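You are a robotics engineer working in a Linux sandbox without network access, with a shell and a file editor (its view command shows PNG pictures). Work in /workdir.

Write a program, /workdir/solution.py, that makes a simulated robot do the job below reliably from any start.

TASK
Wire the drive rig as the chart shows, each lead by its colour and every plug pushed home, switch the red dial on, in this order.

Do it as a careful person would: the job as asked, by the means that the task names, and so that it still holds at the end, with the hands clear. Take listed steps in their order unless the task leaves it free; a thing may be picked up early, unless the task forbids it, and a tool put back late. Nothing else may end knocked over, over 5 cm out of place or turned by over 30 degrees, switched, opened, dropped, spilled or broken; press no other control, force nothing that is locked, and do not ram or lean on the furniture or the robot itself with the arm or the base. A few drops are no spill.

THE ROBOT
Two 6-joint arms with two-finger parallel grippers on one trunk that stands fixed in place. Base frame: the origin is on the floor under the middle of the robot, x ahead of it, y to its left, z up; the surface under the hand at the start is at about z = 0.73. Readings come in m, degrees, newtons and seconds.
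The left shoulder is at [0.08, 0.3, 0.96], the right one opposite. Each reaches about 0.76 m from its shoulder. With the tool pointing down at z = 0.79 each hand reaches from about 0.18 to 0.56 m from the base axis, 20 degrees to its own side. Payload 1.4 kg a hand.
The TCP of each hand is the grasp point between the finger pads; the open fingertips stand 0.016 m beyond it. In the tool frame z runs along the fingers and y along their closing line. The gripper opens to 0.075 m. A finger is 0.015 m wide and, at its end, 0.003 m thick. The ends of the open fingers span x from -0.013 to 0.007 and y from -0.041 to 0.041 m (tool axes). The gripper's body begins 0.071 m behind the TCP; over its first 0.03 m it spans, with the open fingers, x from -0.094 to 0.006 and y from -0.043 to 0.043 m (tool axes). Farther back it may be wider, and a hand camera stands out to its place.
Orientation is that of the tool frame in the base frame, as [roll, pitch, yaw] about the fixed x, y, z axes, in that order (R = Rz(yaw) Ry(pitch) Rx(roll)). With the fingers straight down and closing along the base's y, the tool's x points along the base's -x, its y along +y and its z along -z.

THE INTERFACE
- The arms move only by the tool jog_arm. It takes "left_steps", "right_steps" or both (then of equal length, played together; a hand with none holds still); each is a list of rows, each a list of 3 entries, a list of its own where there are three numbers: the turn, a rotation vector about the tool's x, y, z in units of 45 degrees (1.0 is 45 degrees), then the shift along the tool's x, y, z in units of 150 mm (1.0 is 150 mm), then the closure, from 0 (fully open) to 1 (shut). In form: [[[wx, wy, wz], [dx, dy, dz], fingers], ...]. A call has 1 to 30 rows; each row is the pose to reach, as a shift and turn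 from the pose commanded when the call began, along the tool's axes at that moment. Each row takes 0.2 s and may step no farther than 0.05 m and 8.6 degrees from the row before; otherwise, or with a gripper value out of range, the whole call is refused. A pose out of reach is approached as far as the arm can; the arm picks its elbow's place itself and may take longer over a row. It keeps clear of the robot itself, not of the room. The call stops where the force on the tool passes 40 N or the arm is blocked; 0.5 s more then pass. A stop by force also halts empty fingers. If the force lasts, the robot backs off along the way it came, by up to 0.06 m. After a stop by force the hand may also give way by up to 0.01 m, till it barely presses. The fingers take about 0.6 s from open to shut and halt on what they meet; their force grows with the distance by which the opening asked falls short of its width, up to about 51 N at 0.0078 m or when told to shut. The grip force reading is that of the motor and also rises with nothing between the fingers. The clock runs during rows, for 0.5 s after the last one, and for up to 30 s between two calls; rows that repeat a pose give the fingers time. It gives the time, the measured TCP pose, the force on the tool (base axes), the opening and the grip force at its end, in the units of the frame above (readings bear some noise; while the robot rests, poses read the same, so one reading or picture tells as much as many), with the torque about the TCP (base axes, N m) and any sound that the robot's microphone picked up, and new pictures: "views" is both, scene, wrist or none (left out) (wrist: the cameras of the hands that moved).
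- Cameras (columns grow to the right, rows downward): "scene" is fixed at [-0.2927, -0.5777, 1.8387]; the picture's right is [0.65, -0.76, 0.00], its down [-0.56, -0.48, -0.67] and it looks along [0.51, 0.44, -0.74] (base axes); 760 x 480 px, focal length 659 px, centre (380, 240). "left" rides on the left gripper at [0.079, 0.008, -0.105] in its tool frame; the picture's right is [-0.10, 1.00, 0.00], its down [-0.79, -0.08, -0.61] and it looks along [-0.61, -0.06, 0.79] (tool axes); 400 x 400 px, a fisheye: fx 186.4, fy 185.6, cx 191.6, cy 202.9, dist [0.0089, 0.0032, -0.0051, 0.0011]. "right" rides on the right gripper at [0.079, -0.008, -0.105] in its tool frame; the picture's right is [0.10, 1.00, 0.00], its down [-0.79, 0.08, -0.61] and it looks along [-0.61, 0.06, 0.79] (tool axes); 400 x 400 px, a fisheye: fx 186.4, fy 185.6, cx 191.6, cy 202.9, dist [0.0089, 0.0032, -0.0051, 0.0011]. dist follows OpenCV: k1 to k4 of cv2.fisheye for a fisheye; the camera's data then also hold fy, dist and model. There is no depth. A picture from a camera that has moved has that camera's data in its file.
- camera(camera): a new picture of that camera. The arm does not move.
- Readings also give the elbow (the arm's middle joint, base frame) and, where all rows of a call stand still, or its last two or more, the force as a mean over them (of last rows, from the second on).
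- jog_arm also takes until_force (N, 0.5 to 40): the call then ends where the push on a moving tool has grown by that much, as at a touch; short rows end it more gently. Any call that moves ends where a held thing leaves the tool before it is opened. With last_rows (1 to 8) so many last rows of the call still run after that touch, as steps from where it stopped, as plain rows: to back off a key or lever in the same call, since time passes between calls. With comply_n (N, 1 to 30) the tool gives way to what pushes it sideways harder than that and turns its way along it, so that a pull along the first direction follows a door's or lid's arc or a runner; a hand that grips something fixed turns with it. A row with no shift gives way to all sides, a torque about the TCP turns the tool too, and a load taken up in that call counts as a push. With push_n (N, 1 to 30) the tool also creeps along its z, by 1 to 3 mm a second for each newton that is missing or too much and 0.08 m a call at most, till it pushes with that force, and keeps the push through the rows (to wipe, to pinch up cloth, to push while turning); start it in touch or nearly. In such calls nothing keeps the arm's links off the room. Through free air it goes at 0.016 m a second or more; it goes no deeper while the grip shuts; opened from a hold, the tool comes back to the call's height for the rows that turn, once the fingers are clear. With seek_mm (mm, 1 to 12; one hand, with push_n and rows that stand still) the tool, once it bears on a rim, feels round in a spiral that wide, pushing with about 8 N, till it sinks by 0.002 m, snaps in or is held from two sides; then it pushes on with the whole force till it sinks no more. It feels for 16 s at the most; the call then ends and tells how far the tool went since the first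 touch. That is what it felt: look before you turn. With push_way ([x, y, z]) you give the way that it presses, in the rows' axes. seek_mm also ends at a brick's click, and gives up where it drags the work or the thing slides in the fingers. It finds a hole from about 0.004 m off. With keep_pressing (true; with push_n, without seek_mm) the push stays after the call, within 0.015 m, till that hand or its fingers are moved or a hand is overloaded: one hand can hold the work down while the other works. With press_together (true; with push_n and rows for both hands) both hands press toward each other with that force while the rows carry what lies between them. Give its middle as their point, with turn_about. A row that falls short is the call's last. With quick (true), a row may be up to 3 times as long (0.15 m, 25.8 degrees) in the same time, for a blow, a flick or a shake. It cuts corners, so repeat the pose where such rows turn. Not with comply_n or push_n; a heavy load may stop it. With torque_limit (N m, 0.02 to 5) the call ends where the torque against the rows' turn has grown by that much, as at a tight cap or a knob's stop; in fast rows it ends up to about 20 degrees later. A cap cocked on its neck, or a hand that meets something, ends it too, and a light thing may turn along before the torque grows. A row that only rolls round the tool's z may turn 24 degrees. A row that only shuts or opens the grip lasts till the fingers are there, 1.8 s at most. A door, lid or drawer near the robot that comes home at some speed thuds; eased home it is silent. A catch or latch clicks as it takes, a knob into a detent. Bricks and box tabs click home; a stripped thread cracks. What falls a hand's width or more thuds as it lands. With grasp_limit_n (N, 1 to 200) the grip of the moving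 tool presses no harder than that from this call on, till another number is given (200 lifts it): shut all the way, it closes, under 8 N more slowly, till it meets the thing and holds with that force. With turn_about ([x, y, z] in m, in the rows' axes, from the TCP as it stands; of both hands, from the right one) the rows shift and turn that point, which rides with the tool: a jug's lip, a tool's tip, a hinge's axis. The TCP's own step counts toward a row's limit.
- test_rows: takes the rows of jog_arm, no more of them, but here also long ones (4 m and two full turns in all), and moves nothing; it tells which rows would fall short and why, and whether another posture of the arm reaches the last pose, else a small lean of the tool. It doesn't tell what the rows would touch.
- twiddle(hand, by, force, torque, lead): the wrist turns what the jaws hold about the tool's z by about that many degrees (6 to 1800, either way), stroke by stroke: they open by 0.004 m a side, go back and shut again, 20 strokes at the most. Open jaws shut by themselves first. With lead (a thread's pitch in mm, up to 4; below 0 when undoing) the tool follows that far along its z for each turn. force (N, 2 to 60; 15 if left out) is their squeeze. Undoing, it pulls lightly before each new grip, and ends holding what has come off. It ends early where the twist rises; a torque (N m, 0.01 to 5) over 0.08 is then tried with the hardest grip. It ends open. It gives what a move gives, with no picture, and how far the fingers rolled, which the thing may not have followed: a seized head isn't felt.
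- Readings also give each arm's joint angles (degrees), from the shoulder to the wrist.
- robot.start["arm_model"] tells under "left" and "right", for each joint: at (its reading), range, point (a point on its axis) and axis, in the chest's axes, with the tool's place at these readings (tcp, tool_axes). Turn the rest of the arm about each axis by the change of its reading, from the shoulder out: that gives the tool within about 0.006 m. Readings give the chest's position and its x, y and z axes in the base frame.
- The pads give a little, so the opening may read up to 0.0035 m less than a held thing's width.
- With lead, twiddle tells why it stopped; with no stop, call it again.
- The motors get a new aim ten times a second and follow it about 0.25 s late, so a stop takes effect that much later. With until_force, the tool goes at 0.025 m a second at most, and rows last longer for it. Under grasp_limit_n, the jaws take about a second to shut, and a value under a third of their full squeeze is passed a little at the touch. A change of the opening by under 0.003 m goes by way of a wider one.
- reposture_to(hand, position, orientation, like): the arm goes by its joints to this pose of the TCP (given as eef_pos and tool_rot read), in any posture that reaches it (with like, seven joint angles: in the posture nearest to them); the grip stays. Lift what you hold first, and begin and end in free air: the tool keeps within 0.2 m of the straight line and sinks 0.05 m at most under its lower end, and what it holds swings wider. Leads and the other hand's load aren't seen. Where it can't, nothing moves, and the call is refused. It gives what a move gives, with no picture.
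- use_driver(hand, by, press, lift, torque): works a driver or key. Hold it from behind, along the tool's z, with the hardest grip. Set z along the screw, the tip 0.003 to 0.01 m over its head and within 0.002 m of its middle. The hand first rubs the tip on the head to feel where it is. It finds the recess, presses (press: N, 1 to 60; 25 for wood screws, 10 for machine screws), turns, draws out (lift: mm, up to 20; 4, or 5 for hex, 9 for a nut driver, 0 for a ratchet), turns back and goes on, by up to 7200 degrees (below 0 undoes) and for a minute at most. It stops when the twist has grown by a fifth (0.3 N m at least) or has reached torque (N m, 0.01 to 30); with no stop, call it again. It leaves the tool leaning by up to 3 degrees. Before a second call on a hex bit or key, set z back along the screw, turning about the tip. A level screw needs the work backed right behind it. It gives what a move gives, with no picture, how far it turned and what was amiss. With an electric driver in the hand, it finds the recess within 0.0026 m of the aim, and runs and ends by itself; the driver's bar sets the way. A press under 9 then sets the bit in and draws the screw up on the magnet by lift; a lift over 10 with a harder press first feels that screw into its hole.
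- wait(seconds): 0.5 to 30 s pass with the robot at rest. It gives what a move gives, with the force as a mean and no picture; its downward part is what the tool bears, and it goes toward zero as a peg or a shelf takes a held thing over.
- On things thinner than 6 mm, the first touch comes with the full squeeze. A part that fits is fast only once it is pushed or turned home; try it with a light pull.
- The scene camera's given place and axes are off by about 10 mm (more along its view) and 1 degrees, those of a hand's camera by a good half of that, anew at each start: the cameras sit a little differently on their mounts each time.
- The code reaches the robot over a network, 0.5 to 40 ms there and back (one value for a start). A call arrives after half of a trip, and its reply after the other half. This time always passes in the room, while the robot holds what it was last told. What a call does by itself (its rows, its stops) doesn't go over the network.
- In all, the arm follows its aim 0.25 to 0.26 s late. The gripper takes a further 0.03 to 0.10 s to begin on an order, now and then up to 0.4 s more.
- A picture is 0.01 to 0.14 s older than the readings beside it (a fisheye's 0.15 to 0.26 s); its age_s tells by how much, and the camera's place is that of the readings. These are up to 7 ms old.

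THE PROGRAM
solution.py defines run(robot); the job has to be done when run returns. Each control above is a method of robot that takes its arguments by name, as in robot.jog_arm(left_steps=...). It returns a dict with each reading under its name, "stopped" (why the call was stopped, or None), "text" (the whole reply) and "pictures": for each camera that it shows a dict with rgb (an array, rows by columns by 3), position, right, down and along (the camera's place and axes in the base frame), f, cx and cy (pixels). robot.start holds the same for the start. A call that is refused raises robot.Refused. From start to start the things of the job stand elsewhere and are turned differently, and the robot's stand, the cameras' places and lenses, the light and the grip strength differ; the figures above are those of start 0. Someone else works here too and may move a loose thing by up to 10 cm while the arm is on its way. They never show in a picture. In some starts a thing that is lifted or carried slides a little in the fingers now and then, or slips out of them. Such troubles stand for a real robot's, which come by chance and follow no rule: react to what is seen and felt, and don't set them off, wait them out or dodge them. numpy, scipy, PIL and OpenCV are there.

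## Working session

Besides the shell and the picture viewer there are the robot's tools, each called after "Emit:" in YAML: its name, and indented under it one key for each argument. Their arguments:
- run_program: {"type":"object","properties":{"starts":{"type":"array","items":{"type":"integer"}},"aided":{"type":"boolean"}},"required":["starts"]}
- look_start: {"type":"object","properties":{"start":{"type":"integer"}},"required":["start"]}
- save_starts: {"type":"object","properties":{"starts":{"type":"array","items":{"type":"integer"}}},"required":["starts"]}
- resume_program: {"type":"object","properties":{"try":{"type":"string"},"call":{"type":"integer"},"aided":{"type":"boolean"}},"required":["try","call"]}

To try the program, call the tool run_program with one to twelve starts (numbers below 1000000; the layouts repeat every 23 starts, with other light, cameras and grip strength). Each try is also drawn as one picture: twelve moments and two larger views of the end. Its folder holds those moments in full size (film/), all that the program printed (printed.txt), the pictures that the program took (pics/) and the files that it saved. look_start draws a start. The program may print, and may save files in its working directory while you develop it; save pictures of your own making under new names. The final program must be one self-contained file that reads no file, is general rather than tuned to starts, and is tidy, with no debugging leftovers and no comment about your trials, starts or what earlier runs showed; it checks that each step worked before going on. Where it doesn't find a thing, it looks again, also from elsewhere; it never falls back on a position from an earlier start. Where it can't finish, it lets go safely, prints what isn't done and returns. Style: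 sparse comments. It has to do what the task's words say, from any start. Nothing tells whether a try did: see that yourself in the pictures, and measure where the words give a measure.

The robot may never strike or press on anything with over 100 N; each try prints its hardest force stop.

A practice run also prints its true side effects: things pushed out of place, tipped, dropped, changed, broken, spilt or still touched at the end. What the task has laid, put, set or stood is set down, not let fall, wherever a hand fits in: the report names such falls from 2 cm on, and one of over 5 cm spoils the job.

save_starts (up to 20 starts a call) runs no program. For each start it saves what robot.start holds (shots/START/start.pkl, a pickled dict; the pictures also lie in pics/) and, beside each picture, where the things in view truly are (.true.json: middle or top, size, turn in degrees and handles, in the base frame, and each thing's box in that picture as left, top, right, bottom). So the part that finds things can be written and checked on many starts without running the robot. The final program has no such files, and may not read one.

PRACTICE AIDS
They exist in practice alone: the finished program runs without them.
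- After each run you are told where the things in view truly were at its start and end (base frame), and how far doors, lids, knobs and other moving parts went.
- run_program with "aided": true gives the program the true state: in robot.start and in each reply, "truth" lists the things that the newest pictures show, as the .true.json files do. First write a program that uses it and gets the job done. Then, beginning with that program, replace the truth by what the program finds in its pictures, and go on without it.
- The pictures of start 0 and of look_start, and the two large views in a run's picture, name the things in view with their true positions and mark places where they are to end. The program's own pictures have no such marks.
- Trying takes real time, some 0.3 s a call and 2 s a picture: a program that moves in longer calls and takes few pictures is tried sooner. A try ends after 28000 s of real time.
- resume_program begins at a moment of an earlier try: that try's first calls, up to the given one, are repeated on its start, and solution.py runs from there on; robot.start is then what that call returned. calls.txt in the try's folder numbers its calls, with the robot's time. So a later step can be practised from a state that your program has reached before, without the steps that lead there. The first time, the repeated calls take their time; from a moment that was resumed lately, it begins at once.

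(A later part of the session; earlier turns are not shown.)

```bash
cd /workdir/dev; python summ.py 17 p | cut -c1-220 | head -150; wc -l *.py parts/*.py 2>/dev/null
```

```text
== 017_start23 calls 479 moves 21 glides 29 q0 1 qlow 1 slid ['235:-1.2', '353:-0.8'] search 0 chart ['1.44', '2.16'] dial ['45.0', '-43.5'] home? 12
   6:13w 1:13w Z:13w 2:13w D:13w 4:13w 5:13w S:13w 3:13w Y:13w L:13w X:13w
    o(-58,-99,1)>-127 o(-58,-34,1)>P6 g(-59,99,-0)>131 g(-59,35,1)>P1 w(-59,-169,-1)>25 w(-60,-224,-50)>-20 y(-59,169,-0)>197 w(-60,26,22)>Z w(-55,-17,-31)>P2 y(-59,197,7)>-40 y(-60,225,45)>5 y(-61,-39,-22)>D y(-54,-1,38
== 017_start28 calls 487 moves 20 glides 38 q0 0 qlow 0 slid [] search 4 chart ['1.45', '2.38'] dial ['45.0', '-45.0'] home? 12
   6:13w 1:13w Z:13w 2:13w 4:13w D:13w 5:13w S:13w 3:13w Y:13w L:13w X:13w
    o(-58,-98,-1)>-126 o(-58,-34,0)>P6 g(-59,99,-2)>127 g(-59,35,0)>P1 w(-59,-168,1)>25 w(-58,-223,-52)>-20 y(-59,169,-2)>197 w(-60,25,19)>Z w(-56,-17,-32)>P2 y(-59,195,4)>-60 y(-64,220,50)>P4 y(-61,-60,-15)>D b(-60,-303
== 017_start30 calls 664 moves 22 glides 45 q0 0 qlow 7 slid ['572:0.8', '604:0.8'] search 4 chart ['1.42', '2.45'] dial ['45.0', '-43.5'] home? 12
   6:13w 1:13w Z:13w 2:13w 4:13w D:13w 5:13w S:13w 3:13w(21) Y:13w X:13w(4)[+10.6] L:13w
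     443 REPLY stopped in row 16 (left hand): the force on the tool passed its limit at 40 N (the readings are from after the stop); the commanded pose is now the measured one
     448 TROUBLE the red plug does not go into PORT 3
     457 plan red [-41.1 70.2 7.5 0.0 1.7 -1.5] -> [-69.0 10.0] DRAG [-50.1 70.5 7.7 0.0 1.7 -1.5] True
     464 drag grip 0.0138
     478 bad grip 0.0138 [9.4 4.2 5.7 0.7 -1.9 -0.7]
     482 TROUBLE the fingers did not close well on the red plug
     482 plan red [-55.5 31.4 7.5 -0.1 0.2 -21.9] -> [-78.0 5.0] DRAG [-72.2 38.1 7.5 -0.1 0.2 -21.9] True
     488 REPLY stopped in row 1 (right hand): the force on the tool passed its limit at 40 N (the readings are from after the stop); the commanded pose is now the measured one
     488 drag grip 0.0024
     576 TROUBLE the green plug cannot be aimed
     583 plan green [-22.0 304.0 7.5 0.2 0.2 25.1] -> [-69.0 300.0] DRAG [-30.1 300.2 7.6 0.2 0.2 25.1] True
     587 REPLY stopped in row 2 (left hand): the force on the tool passed its limit at 40 N (the readings are from after the stop); the commanded pose is now the measured one 
     589 drag grip 0.0138
    o(-58,-98,0)>-126 o(-58,-34,2)>P6 g(-58,98,-3)>126 g(-58,34,1)>P1 w(-59,-168,-1)>25 w(-61,-224,-48)>-20 y(-58,168,-2)>200 w(-60,24,21)>Z w(-56,-16,-32)>P2 y(-59,198,4)>-60 y(-65,220,51)>P4 y(-62,-59,-13)>D b(-60,-303
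== 017_start31 calls 465 moves 20 glides 28 q0 1 qlow 1 slid [] search 2 chart ['1.44', '2.28'] dial ['45.0', '-45.0'] home? 12
   6:13w 1:13w Z:13w 2:13w 4:13w D:13w 5:13w S:13w 3:13w Y:13w L:13w X:13w
    o(-58,-99,-1)>-127 o(-58,-34,1)>P6 g(-59,99,-2)>131 g(-59,35,1)>P1 w(-58,-168,1)>25 w(-61,-224,-48)>-20 y(-58,169,-2)>197 w(-57,21,17)>Z w(-55,-18,-33)>P2 y(-59,195,1)>-60 y(-65,221,50)>P4 y(-61,-62,-15)>D b(-60,-303
== 017_start32 calls 478 moves 20 glides 35 q0 1 qlow 0 slid [] search 4 chart ['1.46', '2.50'] dial ['46.5', '-46.5'] home? 12
   6:13w 1:13w Z:13w 2:13w 4:13w D:13w 5:13w S:13w 3:13w Y:13w X:13w L:13w
    o(-58,-98,-0)>-126 o(-58,-35,0)>P6 g(-58,99,-1)>127 g(-59,35,0)>P1 w(-59,-168,-0)>25 w(-57,-224,-49)>-20 y(-59,169,-2)>197 w(-60,23,22)>Z w(-54,-15,-32)>P2 y(-58,196,4)>-60 y(-65,221,49)>P4 y(-64,-60,-12)>D b(-60,-30
== 017_start34 calls 476 moves 20 glides 33 q0 0 qlow 1 slid [] search 4 chart ['1.50', '1.75'] dial ['45.0', '-46.5'] home? 12
   6:13w 1:13w Z:13w 2:13w 4:13w D:13w 5:13w S:13w 3:13w Y:13w L:13w X:13w
    o(-58,-98,1)>-126 o(-58,-34,2)>P6 g(-58,99,-1)>127 g(-59,35,0)>P1 w(-58,-169,-1)>25 w(-57,-223,-50)>-20 y(-58,169,-2)>197 w(-59,22,21)>Z w(-54,-17,-33)>P2 y(-60,194,1)>-60 y(-65,220,49)>P4 y(-62,-60,-12)>D b(-59,-303
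== 017_start35 calls 487 moves 20 glides 35 q0 1 qlow 0 slid [] search 4 chart ['1.40', '2.34'] dial ['46.5', '-43.5'] home? 12
   6:13w 1:13w Z:13w 2:13w 4:13w D:13w 5:13w S:13w 3:13w Y:13w L:13w X:13w
    o(-58,-98,1)>-126 o(-58,-34,1)>P6 g(-59,99,-3)>131 g(-59,35,0)>P1 w(-59,-168,2)>25 w(-61,-224,-48)>-20 y(-59,169,-3)>197 w(-60,24,18)>Z w(-55,-16,-32)>P2 y(-59,196,4)>-60 y(-65,221,51)>P4 y(-64,-60,-14)>D b(-60,-303,
== 017_start38 calls 478 moves 20 glides 32 q0 1 qlow 2 slid [] search 4 chart ['1.46', '2.28'] dial ['45.0', '-45.0'] home? 12
   6:13w 1:13w Z:13w 2:13w 4:13w D:13w 5:13w S:13w 3:13w Y:13w L:13w X:13w
    o(-58,-97,0)>-125 o(-58,-34,1)>P6 g(-58,99,-2)>127 g(-58,34,0)>P1 w(-58,-168,-1)>25 w(-57,-225,-50)>-20 y(-58,169,-2)>201 w(-60,23,20)>Z w(-55,-16,-32)>P2 y(-59,199,3)>-60 y(-65,221,50)>P4 y(-64,-61,-14)>D b(-59,-303
== 017_start40 calls 472 moves 20 glides 28 q0 0 qlow 0 slid ['192:-1.0'] search 4 chart ['1.40', '2.27'] dial ['46.5', '-46.5'] home? 12
   6:13w 1:13w Z:13w 2:13w 4:13w D:13w 5:13w S:13w 3:13w Y:13w L:13w X:13w
    o(-58,-98,-0)>-126 o(-58,-35,0)>P6 g(-59,99,-3)>131 g(-59,35,0)>P1 w(-59,-169,-1)>25 w(-60,-224,-50)>-20 y(-59,169,-2)>201 w(-59,25,22)>Z w(-54,-16,-32)>P2 y(-58,199,2)>-60 y(-65,220,49)>P4 y(-64,-58,-13)>D b(-60,-30
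== 017_start41 calls 483 moves 21 glides 27 q0 1 qlow 1 slid ['257:0.4', '279:-1.8'] search 4 chart ['1.44', '2.42'] dial ['45.0', '-43.5'] home? 12
   6:13w 1:13w Z:13w 2:13w 4:13w D:13w 5:13w S:13w 3:13w Y:13w X:13w L:13w
    o(-58,-98,0)>-126 o(-58,-35,0)>P6 g(-58,99,-2)>127 g(-59,34,1)>P1 w(-59,-169,0)>25 w(-61,-224,-48)>-20 y(-59,169,-0)>201 w(-61,27,21)>Z w(-55,-16,-30)>P2 y(-58,201,7)>-40 y(-58,-40,-30)>-60 y(-64,221,50)>P4 y(-62,-60
== 017_start43 calls 479 moves 20 glides 32 q0 0 qlow 1 slid [] search 4 chart ['1.47', '2.27'] dial ['45.0', '-45.0'] home? 12
   6:13w 1:13w Z:13w 2:13w 4:13w D:13w 5:13w S:13w 3:13w Y:13w L:13w X:13w
    o(-58,-98,1)>-126 o(-58,-34,1)>P6 g(-59,99,-2)>127 g(-59,35,1)>P1 w(-58,-168,-1)>25 w(-61,-224,-49)>-20 y(-59,169,-1)>197 w(-61,24,22)>Z w(-55,-15,-30)>P2 y(-59,196,3)>-60 y(-65,220,49)>P4 y(-62,-61,-14)>D b(-60,-303
== 017_start45 calls 478 moves 20 glides 32 q0 1 qlow 2 slid ['325:0.8'] search 4 chart ['1.40', '2.51'] dial ['46.5', '-45.0'] home? 12
   6:13w 1:13w Z:13w 2:13w 4:13w D:13w 5:13w S:13w 3:13w Y:13w X:13w L:13w
    o(-58,-98,0)>-126 o(-58,-34,1)>P6 g(-58,99,-2)>127 g(-59,35,1)>P1 w(-59,-169,-0)>25 w(-59,-224,-49)>-20 y(-58,169,-1)>201 w(-61,24,21)>Z w(-55,-16,-32)>P2 y(-59,200,3)>-60 y(-64,220,51)>P4 y(-62,-52,-10)>D b(-60,-303
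   47 ba0.py
  114 ba1.py
   21 base0.py
    8 build.py
   23 cam.py
   19 col.py
  114 core.py
    8 ed.py
   12 errs.py
   76 fing.py
   80 hook.py
   23 kerr.py
   31 kin.py
   26 lib.py
   15 lm.py
   16 mont.py
   23 replay.py
   14 see.py
   23 summ.py
   24 t1.py
   15 t2.py
   26 t3.py
   19 t4.py
   13 t5.py
    8 t6.py
   18 t7.py
   20 t8.py
   13 t9.py
   18 truepose.py
  110 x1.py
   11 x2.py
    3 x3.py
  991 total
```

```bash
cd /workdir; ls; ls dev; cat dev/build.py; cat dev/hook.py
```

```text
dev
parts
parts_v13
pics
runs
shots
solution.py
start0
v
ba0.pkl
ba0.py
ba1.pkl
ba1.py
base0.py
build.py
cam.py
col.py
core.py
ed.py
errs.py
fing.pkl
fing.py
hook.py
kerr.py
kin.py
lib.py
lm.py
mont.py
replay.py
see.py
summ.py
t1.py
t2.py
t3.py
t4.py
t5.py
t6.py
t7.py
t8.py
t9.py
truepose.py
x1.py
x2.py
x3.py
import sys,re
args=sys.argv[1:]
final='final' in args
parts=['parts/%s.py'%p for p in ('a_base','b_vision','c_plugs','c2_chart','d_arm')]+['parts/e_plan.py','parts/f_job.py']+[a for a in args if a.endswith('.py')]
s=''.join(open('/workdir/'+p).read() for p in parts)
if final: s=''.join(l for l in s.splitlines(True) if not l.rstrip().endswith('# DEV'))
else: s+=open('/workdir/dev/hook.py').read()
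open('/workdir/solution.py','w').write(s.rstrip()+'\n'); compile(s,'s','exec'); print(len(s.splitlines()),'lines')


# ---------------------------------------------------------------- development harness
import pickle, time, traceback
np.set_printoptions(precision=1, suppress=True, linewidth=220)
LOG, NOTES, LINES = [], [], []


def fmt(x):
    x = np.asarray(x, float)
    if x.shape == (4, 4):
        x = np.r_[x[:3, 3], Rotation.from_matrix(x[:3, :3]).as_euler("xyz")]
    return "[" + " ".join("%.1f" % v for v in x * np.r_[1e3, 1e3, 1e3, 57.3, 57.3, 57.3][:len(x)]) + "]"


def trace(*words):
    LINES.append("%d " % (len(LOG) - 1) + " ".join(str(w) for w in words))


def keep(**what):
    NOTES.append(dict(what, call=len(LOG) - 1))


def true_rig(start):
    Y = dict(red=(.367, .303), yellow=(.233, .169), green=(.099, .035), orange=(-.035, -.099), white=(-.169, -.233), blue=(-.303, -.367))
    A, B = [], []
    for c, ys in Y.items():
        T = sorted([t["centre"] for t in start.get("truth", []) if t["name"] == c + " plug"], key=lambda p: -p[1])
        if len(T) == 2:
            A += ys; B += T
    if len(A) < 4:
        return None
    k = np.polyfit(A, np.array(B)[:, :2], 1)
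    return frame([*k[1], 0.738], turn(np.arctan2(-k[0, 0], k[0, 1]) * EZ)) @ frame([0.0588, 0, 0])


def truth(colour, plug):
    rig = true_rig(LOG[0][2])
    T = [t for t in LOG[-1][2].get("truth") or [] if t["name"] == colour + " plug"]
    if rig is None or not T:
        return ""
    t = min(T, key=lambda t: np.linalg.norm(apply(inverse(rig), t["centre"]) - plug[:3, 3]))
    return "ERR " + fmt(plug[:3, 3] - apply(inverse(rig), t["centre"])) + " true yaw %.0f pitch %d" % (t["yaw"] - 90 - heading(rig) / DEG, 90 - t["tilt"])


def packed(reply):
    reply = dict(reply)
    reply["pictures"] = {k: dict(v, rgb=cv2.imencode(".png", np.asarray(v["rgb"]))[1]) for k, v in (reply.get("pictures") or {}).items()}
    return reply


class Proxy:
    def __init__(self, robot):
        self.robot, self.start, self.Refused = robot, robot.start, robot.Refused
        LOG.append(("start", {}, packed(robot.start)))

    def __getattr__(self, name):
        def call(**kw):
            reply = getattr(self.robot, name)(**kw)
            LOG.append((name, kw, packed(reply)))
            odd = [l for l in reply["text"].split("\n") if not l.startswith(("t:", "head pan", "left_", "right_", "chest", "left joints", "right joints", "stops so far", "stopped in"))]
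            if name != "camera" and (odd or reply["stopped"]):
                trace("REPLY", reply["stopped"], "|", " / ".join(odd)[:400])
            return reply
        return call


job = run


def run(robot):
    began = time.time()
    try:
        job(Proxy(robot))
    except BaseException:
        trace(traceback.format_exc())
        print(traceback.format_exc())
    print("calls", len(LOG), "real %.0f cpu %.0f" % (time.time() - began, time.process_time()))
    open("trace.txt", "w").write("\n".join(LINES) + "\n")
    pickle.dump((LOG, NOTES), open("log.pkl", "wb"))
```

```bash
cd /workdir/parts; wc -l *; cat a_base.py d_arm.py
```

```text
  124 a_base.py
  280 b_vision.py
  104 c2_chart.py
  145 c_plugs.py
  218 d_arm.py
  250 e_plan.py
  413 f_job.py
 1534 total
"""Wires the drive rig as its chart shows and then switches the red dial on.

All work is done in the rig's frame: origin on the mat under the middle of the socket wall, x into the
wall, y to the left, z up. Every hand picture is matched to a model of the rig, which tells where the
hand truly is. A plug's frame lies in the middle of its body, with x along the pin.
"""
import itertools
from collections import namedtuple

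import cv2
import numpy as np
from scipy.optimize import linear_sum_assignment
from scipy.spatial.transform import Rotation

MM = 0.001
DEG = np.pi / 180
EX, EY, EZ = np.eye(3)

MAT_HEIGHT = 0.738
SOCKET_Z = 33.2 * MM
SOCKET_Y = {"X MOTOR": 0.295, "Y MOTOR": 0.230, "Z MOTOR": 0.165,
            "PORT 1": 0.090, "PORT 2": 0.054, "PORT 3": 0.018,
            "PORT 4": -0.018, "PORT 5": -0.054, "PORT 6": -0.090,
            "SHUTTER": -0.165, "DOOR SWITCH": -0.230, "LAMP": -0.295}
DEVICES = [socket for socket in SOCKET_Y if not socket.startswith("PORT")]
DIAL = np.array([45, -59.7, 94.5]) * MM
DIAL_ON = -45 * DEG
PLUG_HALF = np.array([13.2, 7.2, 7.2]) * MM
PLUG_ROUNDING = 1.7 * MM
SLEEVE_RADIUS = 4.1 * MM
PIN_LENGTH = 10 * MM
FULL_OPENING = 0.075
OPENING = 0.028
HOVER = 0.075
CARRY_HEIGHT = 0.052
NEAR = 0.24
GOOD_MATCH = 0.6
PUSH_FORCES = (13, 16, 19, 22)
# Hue, its tolerance (degrees) and least saturation.
HUES = {"red": (-6, 15, 0.22), "orange": (22, 12, 0.3), "yellow": (53, 14, 0.25),
        "green": (138, 26, 0.25), "blue": (223, 13, 0.4)}
COLOURS = list(HUES) + ["white"]
# One finger as the hand camera sees it, in the tool frame, with y counted from the pad.
FINGER = np.array([[-46.3, 0, -43.2], [-26.3, 0, -13.2], [-5.6, 0, 15.7], [7.1, 0, 14.9], [6.6, 2.5, 16.2],
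                   [6.3, 7.6, -11.1], [6.1, 22.3, -46.1], [7.3, 23.4, -53.0]]) * MM


class Trouble(Exception):
    """A step did not work."""


# ---------------------------------------------------------------- geometry

def unit(v):
    return v / (np.linalg.norm(v, axis=-1, keepdims=True) + 1e-12)


def ramp(value, low, high):
    return np.clip((value - low) / (high - low), 0, 1)


def wrap(angle):
    return (angle + np.pi) % (2 * np.pi) - np.pi


def grid(*axes):
    return np.stack(np.meshgrid(*axes, indexing="ij"), -1).reshape(-1, len(axes)).astype(float)


def turn(vector):
    return cv2.Rodrigues(np.asarray(vector, float))[0]


def turn_vector(matrix):
    return Rotation.from_matrix(matrix).as_rotvec()


def frame(position=(0, 0, 0), rotation=np.eye(3)):
    T = np.eye(4)
    T[:3, :3], T[:3, 3] = rotation, position
    return T


def inverse(T):
    return frame(-T[:3, 3] @ T[:3, :3], T[:3, :3].T)


def apply(T, points):
    return np.asarray(points, float) @ T[:3, :3].T + T[:3, 3]


def shifted(T, shift):
    return frame(T[:3, 3] + shift, T[:3, :3])


def nudged(T, step):
    return frame(T[:3, 3] + step[:3], turn(step[3:]) @ T[:3, :3])


def difference(A, B):
    return np.r_[A[:3, 3] - B[:3, 3], turn_vector(A[:3, :3] @ B[:3, :3].T)]


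def heading(T):
    return np.arctan2(T[1, 0], T[0, 0])


def tool_axes(lean, yaw=0.0):
    """Fingers down, leaning forward by lean, and closing across the direction yaw."""
    return turn(yaw * EZ) @ turn(-lean * EY) @ np.diag([-1.0, 1, -1])


def solve(residuals, x, weights, spread, scale, rounds=3):
    """Robust Gauss-Newton fit under a prior of zero mean; gives the estimate and its covariance."""
    x, stiffness = np.array(x, float), np.linalg.inv(spread)
    for _ in range(rounds):
        r = residuals(x)
        J = np.stack([(residuals(x + 1e-5 * e) - r) / 1e-5 for e in np.eye(len(x))], 1)
        w = weights / (1 + (r / scale) ** 2) ** 2
        covariance = np.linalg.inv(J.T @ (J * w[:, None]) + stiffness)
        x -= covariance @ (J.T @ (w * r) + stiffness @ x)
    return x, covariance


# ---------------------------------------------------------------- arms

class Chain:
    """An arm's joints in the base frame."""

    def __init__(self, model, chest):
        self.used = np.linalg.norm(model["axis"], axis=1) > 0.5
        self.home = np.radians(model["at"])[self.used]
        self.limits = np.radians(model["range"])[self.used]
        self.points = apply(chest, model["point"])[self.used]
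        self.axes = unit(np.array(model["axis"], float)[self.used]) @ chest[:3, :3].T
        self.tool = chest @ frame(model["tcp"], Rotation.from_matrix(np.array(model["tool_axes"]).T).as_matrix())

    def forward(self, angles):
        T, points, axes = np.eye(4), [], []
        for point, axis, angle in zip(self.points, self.axes, angles - self.home):
            points.append(apply(T, point))
            axes.append(T[:3, :3] @ axis)
            rotation = turn(axis * angle)
            T = T @ frame(point - rotation @ point, rotation)
        tool, points, axes = T @ self.tool, np.array(points), np.array(axes)
        return tool, np.hstack([np.cross(axes, tool[:3, 3] - points), axes]).T, points

    def backward(self, goal, angles, margin=0.0):
        """Joint angles for a pose, and whether they reach it."""
        weights = np.r_[1, 1, 1, 0.2, 0.2, 0.2]
        for _ in range(25):
            tool, jacobian, _ = self.forward(angles)
            miss, jacobian = difference(goal, tool) * weights, jacobian * weights[:, None]
            if np.linalg.norm(miss) < 0.3 * MM:
                return angles, True
            step = np.linalg.solve(jacobian.T @ jacobian + 1e-4 * np.eye(6), jacobian.T @ miss)
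            angles = np.clip(angles + step * min(1, 0.5 / np.abs(step).max()),
                             self.limits[:, 0] + margin, self.limits[:, 1] - margin)
        return angles, False

    def influence(self, angles):
        """How faults of the joints, the stand, the tool's seat and sag move the tool off its reading."""
        tool, jacobian, points = self.forward(angles)
        stand = np.eye(6)
        stand[:3, 3:] = np.cross(np.eye(3), tool[:3, 3] - [0.45, 0, MAT_HEIGHT]).T
        levers = np.linalg.norm((points[3:5] - points[1:3])[:, :2], axis=1)
        return np.hstack([jacobian, stand, np.kron(np.eye(2), tool[:3, :3]), jacobian[:, 1:3] * levers])


class Arm:
    """Moves a hand to true poses in the rig's frame, and learns from its pictures how far the readings are off."""

    FAULTS = np.r_[[0.025] * 6, 0.012, 0.012, 0.004, 0.006, 0.006, 0.02, [0.002] * 3, [0.01] * 3, 0.03, 0.03]
    STIFFNESS = np.array([80, 80, 80, 10, 10, 10])
    RUN_UP = np.array([0.6, 0.6, 0.6, 1.0, 0.8, 0]) * DEG
    PLAY = np.diag(np.r_[[1.2 * MM] * 3, [0.4 * DEG] * 3]) ** 2
    CREEP = np.diag([0.4 * MM, 0.2 * MM, 0, 0, 0, 0.05 * DEG]) ** 2

    def __init__(self, robot, name):
        start = robot.start
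        self.robot, self.name, self.side = robot, name, 1 if name == "left" else -1
        self.chain = Chain(start["arm_model"][name], frame(start["chest position"], np.array(start["chest axes"]).T))
        self.heard = ""
        self.note(start)
        self.aim, self.opening = self.read, FULL_OPENING
        self.mount = inverse(self.read) @ View(start["pictures"][name]).given
        self.assume(np.eye(4))

    def assume(self, rig):
        self.rig = rig
        self.faults, self.doubt = np.zeros(len(self.FAULTS)), np.diag(self.FAULTS) ** 2
        self.leftover, self.seen_from = np.zeros(6), self.angles

    def note(self, reply):
        name = self.name
        rotation = Rotation.from_euler("xyz", reply[name + "_tool_rot"], degrees=True).as_matrix()
        self.read = frame(reply[name + "_eef_pos"], rotation)
        self.angles = np.radians(reply[name + "_joint angles"])[self.chain.used]
        self.width = reply[name + "_gripper_width"]
        self.force = np.array(reply[name + "_force"], float)
        self.stopped = reply["stopped"]
        self.heard += str(reply.get("heard", ""))

    def error(self, angles):
        nearness = np.exp(-((angles - self.seen_from) ** 2).sum() / 0.4 ** 2)
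        return self.chain.influence(angles) @ self.faults + nearness * self.leftover

    @property
    def tool(self):
        return inverse(self.rig) @ nudged(self.read, self.error(self.angles))

    def reading_for(self, tool):
        """What the hand reads when it truly is at tool."""
        angles = self.angles
        for _ in range(3):
            read = nudged(self.rig @ tool, -self.error(angles))
            angles = self.chain.backward(read, angles)[0]
        return read

    def reaches(self, tool):
        angles = self.chain.home
        for _ in range(2):
            read = nudged(self.rig @ tool, -self.error(angles))
            farther = shifted(read, 0.012 * unit((read[:3, 3] - self.chain.points[0]) * [1, 1, 0]))
            angles, reached = self.chain.backward(farther, angles, 4 * DEG)
        return reached

    def jog(self, aims, pace=0.025, hold=0, **options):
        """Plays a path of commanded poses in the base frame."""
        path = [self.aim]
        for aim in aims:
            step, begin = difference(aim, path[-1]), path[-1]
            count = int(max(np.linalg.norm(step[:3]) / pace, np.linalg.norm(step[3:]) / (8 * DEG))) + 1
            path += [nudged(begin, step * k / count) for k in range(1, count + 1)]
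        path = path[1:] + path[-1:] * hold
        closure = float(np.clip(1 - self.opening / FULL_OPENING, 0, 1))
        for first in range(0, len(path), 30):
            part = path[first:first + 30]
            rows = [[(turn_vector(step[:3, :3]) / (45 * DEG)).tolist(), (step[:3, 3] / 0.15).tolist(), closure]
                    for step in inverse(self.aim) @ part]
            self.note(self.robot.jog_arm(**{self.name + "_steps": rows}, **options))
            self.aim = part[-1]
            if self.stopped:
                self.aim = self.read
                return False
        return True

    def move(self, *tools, **options):
        return self.jog([self.reading_for(tool) for tool in tools], **options)

    def settle(self, tool, tolerance=0.5 * MM, tries=5):
        """Corrects the command till the soft joints have come to the pose."""
        for _ in range(tries):
            miss = difference(self.reading_for(tool), self.read)
            trace("  settle", fmt(miss))  # DEV
            if np.abs(miss * [1, 1, 1, 0.03, 0.03, 0.03]).max() < tolerance:
                return True
            self.jog([nudged(self.aim, 0.8 * miss)], hold=1)
        return False

    def bent(self, aim, change):
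        """A command with its joints turned by change(jacobian)."""
        angles = self.chain.backward(aim, self.angles)[0]
        tool, jacobian, _ = self.chain.forward(angles)
        return nudged(aim, difference(self.chain.forward(angles + change(jacobian))[0], tool))

    def glide(self, aim):
        """Comes to a command from behind with all joints turning, so that friction and play repeat."""
        def run_up(jacobian):
            change = np.linalg.lstsq(jacobian, np.r_[-0.011 * self.rig[:3, 0], 0, 0, 0], rcond=0.005)[0]
            return np.sign(change) * np.maximum(np.abs(change), self.RUN_UP)

        begin = self.bent(aim, run_up)
        step = difference(aim, begin)
        self.jog([shifted(self.aim, -0.008 * self.rig[:3, 0]), begin]
                 + [nudged(begin, share * step) for share in (0, 0.25, 0.5, 0.7, 0.87, 1)], hold=2)

    def press(self, force, point):
        """Presses at point and rocks about it; the command bends each soft joint as far as the load bends it back."""
        tool = self.tool
        wrench = (np.array([force, np.cross(point - tool[:3, 3], force)]) @ self.rig[:3, :3].T).ravel()
        pivot, path = inverse(tool) @ frame(point), []
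        for row, share in enumerate([0, 0, 0.08, 0.16, 0.26, 0.38, 0.5, 0.6, 0.75, 0.9] + [1] * 10 + [0.5, 0]):
            rock = frame(rotation=turn(2 * DEG * (share > 0.7) * np.array([0, np.cos(0.9 * row), np.sin(0.9 * row)])))
            path.append(self.bent(self.aim @ pivot @ rock @ inverse(pivot),
                                  lambda jacobian: share * jacobian.T @ wrench / self.STIFFNESS))
        self.jog(path, pace=0.048, hold=2)

    def grip(self, opening, **options):
        self.opening = opening
        self.jog([], hold=2, **options)

    def release(self):
        self.jog([self.read])
        self.grip(OPENING)

    def park(self):
        raised = shifted(self.aim, max(0.87 - self.aim[2, 3], 0) * EZ)
        self.jog([raised, frame([0.36, self.side * 0.42, 0.9], tool_axes(15 * DEG))], pace=0.045)

    def expect_rig_at(self, pushed, socket):
        """Takes in that the rig may have been pushed back by this much at a socket."""
        self.rig = self.rig @ frame(pushed * EX)
        sideways = (self.rig @ seated(socket))[1, 3]
        for way in ([0.6, 0, 0, 0, 0, 0], [0, 0.2, 0, 0, 0, 0], [2 * sideways, 0, 0, 0, 0, 2]):
            self.doubt[6:12, 6:12] += pushed ** 2 * np.outer(way, way)

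    def picture(self):
        data = self.robot.camera(camera=self.name)["pictures"][self.name]
        return self.prepare(View(data))

    def prepare(self, view):
        view.covered = gripper_cover(view, self.mount, self.width)
        view.pose = self.tool @ self.mount
        return view

    def locate(self, view, clutter=()):
        """Finds the hand's true pose from the rig in a picture; clutter are plugs in front of the rig."""
        influence, tool = self.chain.influence(self.angles), self.tool
        self.doubt[6:12, 6:12] += self.CREEP
        to_rig = np.kron(np.eye(2), self.rig[:3, :3].T)
        spread = to_rig @ (influence @ self.doubt @ influence.T + 2 * self.PLAY) @ to_rig.T
        hidden = cv2.dilate(view.covered, np.ones((7, 7), np.uint8))
        for plug in clutter:
            hidden |= plug_cover(view, plug, tool @ self.mount, 3 * MM)
        result = match_rig(view, tool, self.mount, spread, hidden, False)
        if result[2] < 0.75:
            result = max(result, match_rig(view, tool, self.mount, 2 * spread, hidden, True), key=lambda r: r[2])
        correction, covariance, view.quality = result
        trace("  locate", self.name, fmt(correction), "sd", fmt(np.sqrt(np.diag(covariance))), "q %.2f" % view.quality)  # DEV
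        if view.quality > GOOD_MATCH:
            error = difference(self.rig @ nudged(tool, correction), self.read)
            noise = 4 * to_rig.T @ covariance @ to_rig + self.PLAY
            gain = self.doubt @ influence.T @ np.linalg.inv(influence @ self.doubt @ influence.T + noise)
            self.faults = self.faults + gain @ (error - influence @ self.faults)
            self.doubt = self.doubt - gain @ influence @ self.doubt
            self.doubt = (self.doubt + self.doubt.T) / 2
            self.leftover, self.seen_from = error - influence @ self.faults, self.angles
        view.pose = self.tool @ self.mount
        return view
```

```bash
cd /workdir/parts; cat f_job.py | head -420
```

```text
# ---------------------------------------------------------------- the job

class Hold:
    """A plug between the fingers: its pose in the tool frame, how its tail looked there and how far it has slid."""

    def __init__(self, arm, colour, pose, view):
        self.arm, self.colour, self.slid = arm, colour, 0.0
        self.fit(view, between_pads(inverse(arm.tool) @ pose), 1)

    @property
    def plug(self):
        return self.arm.tool @ self.pose

    def tool_for(self, plug):
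        return plug @ inverse(self.pose)

    def fit(self, view, guess, freedom):
        spread = np.r_[freedom * 0.4 * MM, 0.3 * MM, freedom * 0.3 * MM, 0.4 * DEG, freedom * DEG, 0.4 * DEG]
        plug, _ = fit_plug(view, view.coloured(self.colour), self.arm.tool @ guess, spread)
        self.pose, self.tail = inverse(self.arm.tool) @ plug, tail_face(view, plug, 0)

    def follow(self, view):
        likeness = cv2.matchTemplate(tail_face(view, self.plug, 10), self.tail, cv2.TM_CCOEFF_NORMED)[0]
        rise = (0.2 * likeness.argmax() - 10) * MM
        if likeness.max() < 0.6:
            self.slid += 2 * MM
            self.fit(view, self.pose, 4)
        elif abs(rise) > 0.7 * MM:
            self.slid += abs(rise)
            self.fit(view, self.pose @ frame(0.5 * rise * EZ, turn(0.5 * rise / PLUG_HALF[0] * EY)), 4)
        trace("hold", self.arm.width, fmt(self.plug), "rise %.1f %.2f" % (rise / MM, likeness.max()), "SLID" * int(abs(rise) > 0.7 * MM or likeness.max() < 0.6), truth(self.colour, self.plug))  # DEV
        keep(pose=view.pose, plugs=[self.plug])  # DEV


class Job:
    def __init__(self, robot):
        self.arms = [Arm(robot, "left"), Arm(robot, "right")]
        self.working, self.mat = list(self.arms), Mat()
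        self.planner = self.hold = None
        self.rig_moved, self.blind_looks, self.dial_on = 0.0, 0, False
        self.random = np.random.default_rng(0)

    # ---- looking

    def calibrate(self):
        for arm in self.arms:
            shots = []
            for opening in (0.06, 0.02):
                arm.opening = opening
                arm.move(frame([0.33, arm.side * 0.17, 0.815], tool_axes(-8 * DEG)), hold=3)
                shots.append((arm.picture(), arm.width))
            nominal = arm.mount  # DEV
            arm.mount = fit_mount(arm.mount, shots)
            trace("mount", fmt(difference(arm.mount, nominal)))  # DEV

    def find_rig(self):
        self.working = list(self.arms)
        for x, y, z, enough in ((0.37, 0.13, 0.88, 0.76), (0.4, 0.17, 0.87, 0.72), (0.35, 0.13, 0.9, 0.68),
                                (0.42, 0.24, 0.88, GOOD_MATCH)):
            views = []
            for arm in self.arms:
                arm.assume(np.eye(4))
                arm.move(frame([x, arm.side * y, z], tool_axes(20 * DEG)), hold=2)
                views.append(arm.picture())
            rig = search_rig(views)
            trace("rig", fmt(rig))  # DEV
            for arm, view in zip(self.arms, views):
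                arm.assume(rig)
                arm.locate(view, map(seated, self.mat.plugged))
            if min(view.quality for view in views) > enough:
                for view in views:
                    self.mat.update(view)
                self.blind_looks = 0
                return
        raise Trouble("the drive rig is not to be seen")

    def use(self, arm):
        for other in self.working:
            if other is not arm:
                other.park()
        self.working = [arm] if arm else []

    def look(self, arm):
        clutter = [seated(socket) for socket in self.mat.plugged] + ([self.hold.plug] if self.hold else [])
        view = arm.locate(arm.picture(), clutter)
        self.blind_looks = 0 if view.quality > GOOD_MATCH else self.blind_looks + 1
        keep(pose=view.pose, tool=arm.tool, plugged=dict(self.mat.plugged), hand=arm.name, mount=arm.mount, width=arm.width)  # DEV
        return view

    def look_from(self, arm, *path):
        self.use(arm)
        arm.opening = OPENING
        arm.move(*path, pace=0.04, hold=2)
        view = self.look(arm)
        self.mat.update(view)
        keep(pose=view.pose, plugs=[p.pose for p in self.mat.loose()])  # DEV
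        return view

    def look_at(self, x, y):
        for back in (0, 0.04, 0.08, 0.12):
            spot = lying(np.clip(x - back, -0.15, -0.06), np.clip(y, -0.38, 0.38))
            hand = self.planner.hand_for(spot)
            if hand:
                return self.look_from(hand[0], shifted(grasp_pose(spot, hand[1]), HOVER * EZ))
        return None

    def search(self):
        """Looks along the mat till every loose plug is accounted for."""
        spots = grid([-0.07, -0.14], np.linspace(-0.34, 0.34, 6)) + self.random.uniform(-0.02, 0.02, 2)
        while len(spots) and self.mat.unseen():
            last = self.mat.last_seen[self.mat.unseen()[0]]
            nearest = np.linalg.norm((spots - last) * [4, 1], axis=1).argmin()
            trace("search", self.mat.unseen(), fmt(spots[nearest]))  # DEV
            self.look_at(*spots[nearest])
            spots = np.delete(spots, nearest, 0)

    def read_chart(self):
        """The two sockets of each lead; pictures are added till the reading is beyond doubt."""
        costs, readings = 0, 0
        places = ((0.06, 0.0, 0.28), (0.03, 0.05, 0.3), (0.0, 0.1, 0.32), (-0.04, 0.03, 0.33))
        for arm, (x, y, z) in itertools.product(self.arms[::-1], places):
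            tool = frame([x, arm.side * y, z], tool_axes(48 * DEG))
            if not arm.reaches(tool):
                continue
            self.use(arm)
            arm.opening = 0.005
            arm.move(tool, pace=0.04, hold=3)
            table = find_table(arm.picture())
            if table is None:
                continue
            costs, readings = costs + chart_costs(table), readings + 1
            (colours, colour_margin), (devices, device_margin) = map(assignment, costs)
            trace("chart", colours, devices, "%.2f %.2f" % (colour_margin, device_margin))  # DEV
            if readings >= 2 and min(colour_margin, device_margin) > 0.6:
                arm.move(frame([-0.09, arm.side * 0.06, 0.14], tool_axes(25 * DEG)), pace=0.04)
                return {COLOURS[colour]: (f"PORT {row + 1}", DEVICES[device])
                        for row, (colour, device) in enumerate(zip(colours, devices))}
        raise Trouble("the chart cannot be read")

    # ---- handling plugs

    def take_hold(self, arm, grasp):
        arm.move(shifted(grasp, 0.015 * EZ), grasp, pace=0.008, hold=1)
        arm.settle(grasp, 1.5 * MM, 2)
        arm.grip(0)

    def hover(self, arm, lean, plug, grip):
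        """Looks at a plug from over the place where it is to be gripped, and gives its new sighting."""
        self.look_from(arm, shifted(grasp_pose(grip, lean), HOVER * EZ))
        for seen in self.mat.loose(plug.colour):
            turned = abs(wrap(heading(seen.pose) - heading(plug.pose)))
            if seen.fresh and apart(seen.pose, plug.pose) < 0.015 and turned < 15 * DEG:
                trace("hover", fmt(seen.pose), truth(plug.colour, seen.pose))  # DEV
                return seen
        raise Trouble(f"the {plug.colour} plug is not where it was")

    def pick(self, arm, lean, plug):
        plug = self.hover(arm, lean, plug, plug.pose)
        arm.move(shifted(grasp_pose(plug.pose, lean), 0.022 * EZ), pace=0.02, hold=2)
        view = self.look(arm)
        spread = np.r_[1 * MM, 2 * MM, 0.3 * MM, 1 * DEG, 1 * DEG, 3 * DEG]
        pose, _ = fit_plug(view, view.coloured(plug.colour), plug.pose, spread)
        trace("near", fmt(pose), "%.2f" % _, truth(plug.colour, pose))  # DEV
        keep(pose=view.pose, plugs=[pose])  # DEV
        self.mat.take(plug)
        self.grip_plug(arm, grasp_pose(pose, lean), plug.colour, pose)

    def grip_plug(self, arm, grasp, colour, pose):
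        self.take_hold(arm, grasp)
        view = self.look(arm)
        if not 0.0125 < arm.width < 0.0155 or np.linalg.norm(difference(arm.tool, grasp)[:3]) > 6 * MM:
            trace("bad grip", arm.width, fmt(difference(arm.tool, grasp)))  # DEV
            self.mat.snags.append(pose)
            self.let_go(arm)
            raise Trouble(f"the fingers did not close well on the {colour} plug")
        self.hold = Hold(arm, colour, pose, view)
        trace("gripped", arm.width, fmt(self.hold.plug), "held", fmt(self.hold.pose), truth(colour, self.hold.plug))  # DEV
        keep(pose=view.pose, plugs=[self.hold.plug])  # DEV

    def drag(self, arm, lean, move):
        """Draws a plug along the mat to where it can be picked up."""
        self.mat.take(self.hover(arm, lean, move.plug, move.grip))
        self.take_hold(arm, grasp_pose(move.grip, lean))
        trace("drag grip", arm.width)  # DEV
        if 0.001 < arm.width < 0.018:
            drawn_back = shifted(move.grip, min(move.place[0, 3] - move.grip[0, 3], 0) * EX)
            arm.move(*[shifted(grasp_pose(pose, lean), 5 * MM * EZ) for pose in (move.grip, drawn_back, move.place)],
                     pace=0.01, hold=1)
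        self.let_go(arm)

    def carry(self, goal):
        here, lane = self.hold.plug, min(goal[0, 3], -0.07)
        path = [shifted(here, min(-0.035 - here[0, 3], 0) * EX)]
        path.append(shifted(path[0], (CARRY_HEIGHT - here[2, 3]) * EZ))
        if abs(goal[1, 3] - here[1, 3]) > 0.03:
            path += [frame([min(here[0, 3], lane), here[1, 3], CARRY_HEIGHT], here[:3, :3]),
                     frame([lane, goal[1, 3], CARRY_HEIGHT])]
        arrived = self.hold.arm.move(*map(self.hold.tool_for, path + [goal]), hold=2)
        self.check_hold()
        if not arrived:
            raise Trouble(f"the {self.hold.colour} lead is caught")

    def check_hold(self):
        arm, colour = self.hold.arm, self.hold.colour
        self.mat.last_seen[colour] = self.hold.plug[:2, 3]
        if arm.width < 0.011:
            self.let_go(arm)
            raise Trouble(f"the {colour} plug slipped out")
        self.hold.follow(self.look(arm))

    def let_go(self, arm):
        arm.release()
        self.hold, tool = None, arm.tool
        above = frame([min(tool[0, 3], -0.07), tool[1, 3], 0.1], tool[:3, :3])
        return self.look_from(arm, shifted(tool, [-0.003, 0, 0.012]), shifted(tool, [-0.006, 0, 0.03]), above)

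    def set_down(self, place):
        hold = self.hold
        self.carry(shifted(place, 0.025 * EZ))
        hold.arm.move(hold.tool_for(place), pace=0.01, hold=1)
        self.mat.sightings[hold.colour].append(Plug(hold.colour, place, 1.0, False))
        self.let_go(hold.arm)

    def put_back(self):
        """Frees the hand of its plug, close to where it is."""
        if self.hold:
            try:
                self.set_down(self.planner.place_near(self.hold.plug, self.hold.colour))
            except Trouble:
                if self.hold:
                    arm = self.hold.arm
                    arm.move(self.hold.tool_for(lying(min(self.hold.plug[0, 3], -0.05), self.hold.plug[1, 3])), pace=0.01)
                    self.let_go(arm)

    # ---- plugging in

    def line_up(self, aim, ready):
        """Corrects the command till it brings the plug to ready; gives it and what the plug still misses by."""
        hold, arm = self.hold, self.hold.arm
        for gain in (0.9, 0.7, 0.6, 0.5, 0.5, 0.5, 0.5):
            arm.glide(aim)
            self.check_hold()
            if hold.slid > 4 * MM or self.blind_looks > 2:
                raise Trouble(f"the {hold.colour} plug cannot be aimed")
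            miss = difference(ready @ PIN_TIP, hold.plug @ PIN_TIP)
            trace("  miss", fmt(miss))  # DEV
            aim = nudged(aim, gain * difference(arm.rig @ hold.tool_for(ready), arm.rig @ arm.tool))
            if np.linalg.norm(miss[1:3]) < 0.7 * MM and np.linalg.norm(miss[3:]) < 2 * DEG:
                break
        return aim, miss[:3]

    def push_home(self, socket):
        """Presses the plug in till it snaps, no harder than it takes, since the rig stands loose."""
        hold, arm = self.hold, self.hold.arm
        for force in PUSH_FORCES:
            arm.heard = ""
            arm.press(force * EX, [0, SOCKET_Y[socket], SOCKET_Z])
            beyond = difference(hold.plug, seated(socket))[0]
            trace("pushed", socket, force, 2, "%.1f" % (beyond / MM), arm.heard.upper(), truth(hold.colour, seated(socket)))  # DEV
            if beyond > 3 * MM:
                self.rig_moved += beyond
                for either in self.arms:
                    either.expect_rig_at(beyond, socket)
            if "snap" in arm.heard:
                self.mat.plugged[socket] = hold.colour
                self.look(arm)
                self.let_go(arm)
                return True
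            self.check_hold()
            short = difference(seated(socket) @ PIN_TIP, hold.plug @ PIN_TIP)
            entered = short[0] < (8.5 if force < 15 else 7) * MM and np.linalg.norm(short[1:3]) < 2.5 * MM
            if not entered or beyond > 3 * MM or (force > 15 and self.rig_moved > 0.025):
                break
        return False

    def insert(self, socket):
        hold, arm = self.hold, self.hold.arm
        self.carry(shifted(seated(socket), -0.026 * EX))
        ready = shifted(seated(socket), -(PIN_LENGTH + 4 * MM) * EX)
        aim = arm.reading_for(hold.tool_for(ready))
        for side, up in ((0, 0), (0, 0.8), (0, -1), (0.8, 0), (-0.8, 0)):
            aim, miss = self.line_up(aim, shifted(ready, np.array([0, side, up]) * MM))
            arm.jog([shifted(arm.aim, arm.rig[:3, :3] @ (miss + 8 * MM * EX))], pace=0.002)
            if self.push_home(socket):
                return
            self.draw_out(socket)
        raise Trouble(f"the {hold.colour} plug does not go into {socket}")

    def draw_out(self, socket):
        """Pulls a pin that is stuck in its socket back out."""
        arm = self.hold.arm
        for pull in (0.02, 0.045, 0.07):
            if difference(seated(socket), self.hold.plug)[0] < PIN_LENGTH - 1 * MM:
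                here = arm.read
                arm.jog([shifted(here, -way * arm.rig[:3, 0]) for way in (pull, pull, 0.015)], hold=2)
                self.check_hold()

    def step(self):
        self.search()
        colours = [colour for colour in COLOURS if self.mat.lacking(colour) and colour not in self.mat.unseen()]
        if not colours:
            raise Trouble(f"a {self.mat.unseen()[0]} plug is not to be found")
        move = self.planner.next_move(colours)
        trace("plan", move.plug.colour, fmt(move.plug.pose), "->", move.socket or fmt(move.place[:2, 3]), "" if move.grip is None else "DRAG " + fmt(move.grip), move.plug.fresh)  # DEV
        if not move.plug.fresh:
            self.look_at(*move.plug.pose[:2, 3] + self.random.uniform(-0.015, 0.015, 2))
        elif move.grip is not None:
            self.drag(*self.planner.hand_for(move.grip, move.place), move)
        else:
            self.pick(*self.planner.hand_for(move.plug.pose, move.place), move.plug)
            if move.socket:
                self.insert(move.socket)
            else:
                self.set_down(move.place)

    def inspect(self):
        """Strikes off every socket whose plug is not seen to be home from any side."""
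        doubtful = dict(self.mat.plugged)
        for aside in (0.045, -0.045, 0.0):
            for socket in sorted(doubtful, key=SOCKET_Y.get):
                view = self.look_at(-0.07, SOCKET_Y[socket] + aside) if socket in doubtful else None
                if view:
                    doubtful = {other: colour for other, colour in doubtful.items() if not is_home(view, colour, other)}
        for socket, colour in doubtful.items():
            trace("NOT HOME", socket)  # DEV
            self.mat.last_seen[colour] = seated(socket)[:2, 3]
            del self.mat.plugged[socket]

    def wire(self, chart):
        self.planner, troubles = Planner(self.arms, self.mat, chart), []
        for _ in range(160):
            try:
                if self.blind_looks > 5:
                    self.use(None)
                    self.find_rig()
                if len(self.mat.plugged) < len(SOCKET_Y):
                    self.step()
                else:
                    self.inspect()
                    if len(self.mat.plugged) == len(SOCKET_Y):
                        return
            except Trouble as trouble:
                trace("TROUBLE", trouble)  # DEV
                self.put_back()
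                troubles.append(str(trouble))
                if troubles.count(troubles[-1]) > 5:
                    raise
        raise Trouble("the wiring does not come to an end")

    # ---- the dial

    def hand_for_dial(self, angle):
        """The arm and lean that turn the dial farthest from angle toward ON, and the angles on the way."""
        options = []
        for lean, arm in itertools.product(np.array([22, 28, 35, 42, 50]) * DEG, self.arms):
            way = itertools.takewhile(lambda a: arm.reaches(dial_grasp(a, lean)), np.linspace(angle, DIAL_ON, 13))
            options.append((arm, lean, list(way)))
        arm, lean, way = max(options, key=lambda option: len(option[2]) * (1 - 0.5 * option[1]))
        if not way:
            raise Trouble("no hand reaches the dial")
        return arm, lean, way

    def turn_dial(self, arm, path):
        arm.move(shifted(path[0], 0.006 * EZ), pace=0.008, hold=1)
        arm.settle(path[0], 1.5 * MM, 3)
        arm.grip(0, grasp_limit_n=20)
        trace("dial grip", arm.width, fmt(arm.tool))  # DEV
        if 0.007 < arm.width < 0.013:
            lag = (arm.aim - arm.read)[:3, 3]
            arm.jog([shifted(arm.reading_for(tool), lag) for tool in path], hold=2, torque_limit=0.6)
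        arm.release()
        arm.move(shifted(arm.tool, 0.04 * EZ), pace=0.01)

    def switch_on(self):
        angle = -DIAL_ON
        for attempt in range(10):
            arm, lean, way = self.hand_for_dial(angle)
            self.use(arm)
            arm.opening = OPENING
            above = shifted(dial_grasp(angle, lean), (0.035 + 0.01 * (attempt % 3)) * EZ)
            arm.move(shifted(arm.tool, max(above[2, 3] - arm.tool[2, 3], 0) * EZ), above, hold=3)
            seen = dial_angle(self.look(arm))
            if seen is None:
                angle = (-1) ** attempt * 15 * DEG
            elif abs(seen - DIAL_ON) < 7 * DEG:
                self.dial_on = True
                return
            elif abs(seen - angle) > 8 * DEG:
                angle = seen
            else:
                self.turn_dial(arm, [dial_grasp(a, lean) for a in way])
                angle = way[-1]
        raise Trouble("the dial does not come to ON")

    def finish(self):
        self.put_back()
        self.use(None)
        empty = [socket for socket in SOCKET_Y if socket not in self.mat.plugged]
        if empty:
            print("Not done: no plug is home in", ", ".join(empty))
        print("All leads are plugged in and the dial is on." if self.dial_on else "Not done: the dial is not on.")


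def run(robot):
    job = Job(robot)
    try:
        job.calibrate()
        job.find_rig()
        job.wire(job.read_chart())
        job.switch_on()
    except (Trouble, robot.Refused) as trouble:
        print("Giving up:", trouble)
    job.finish()
```

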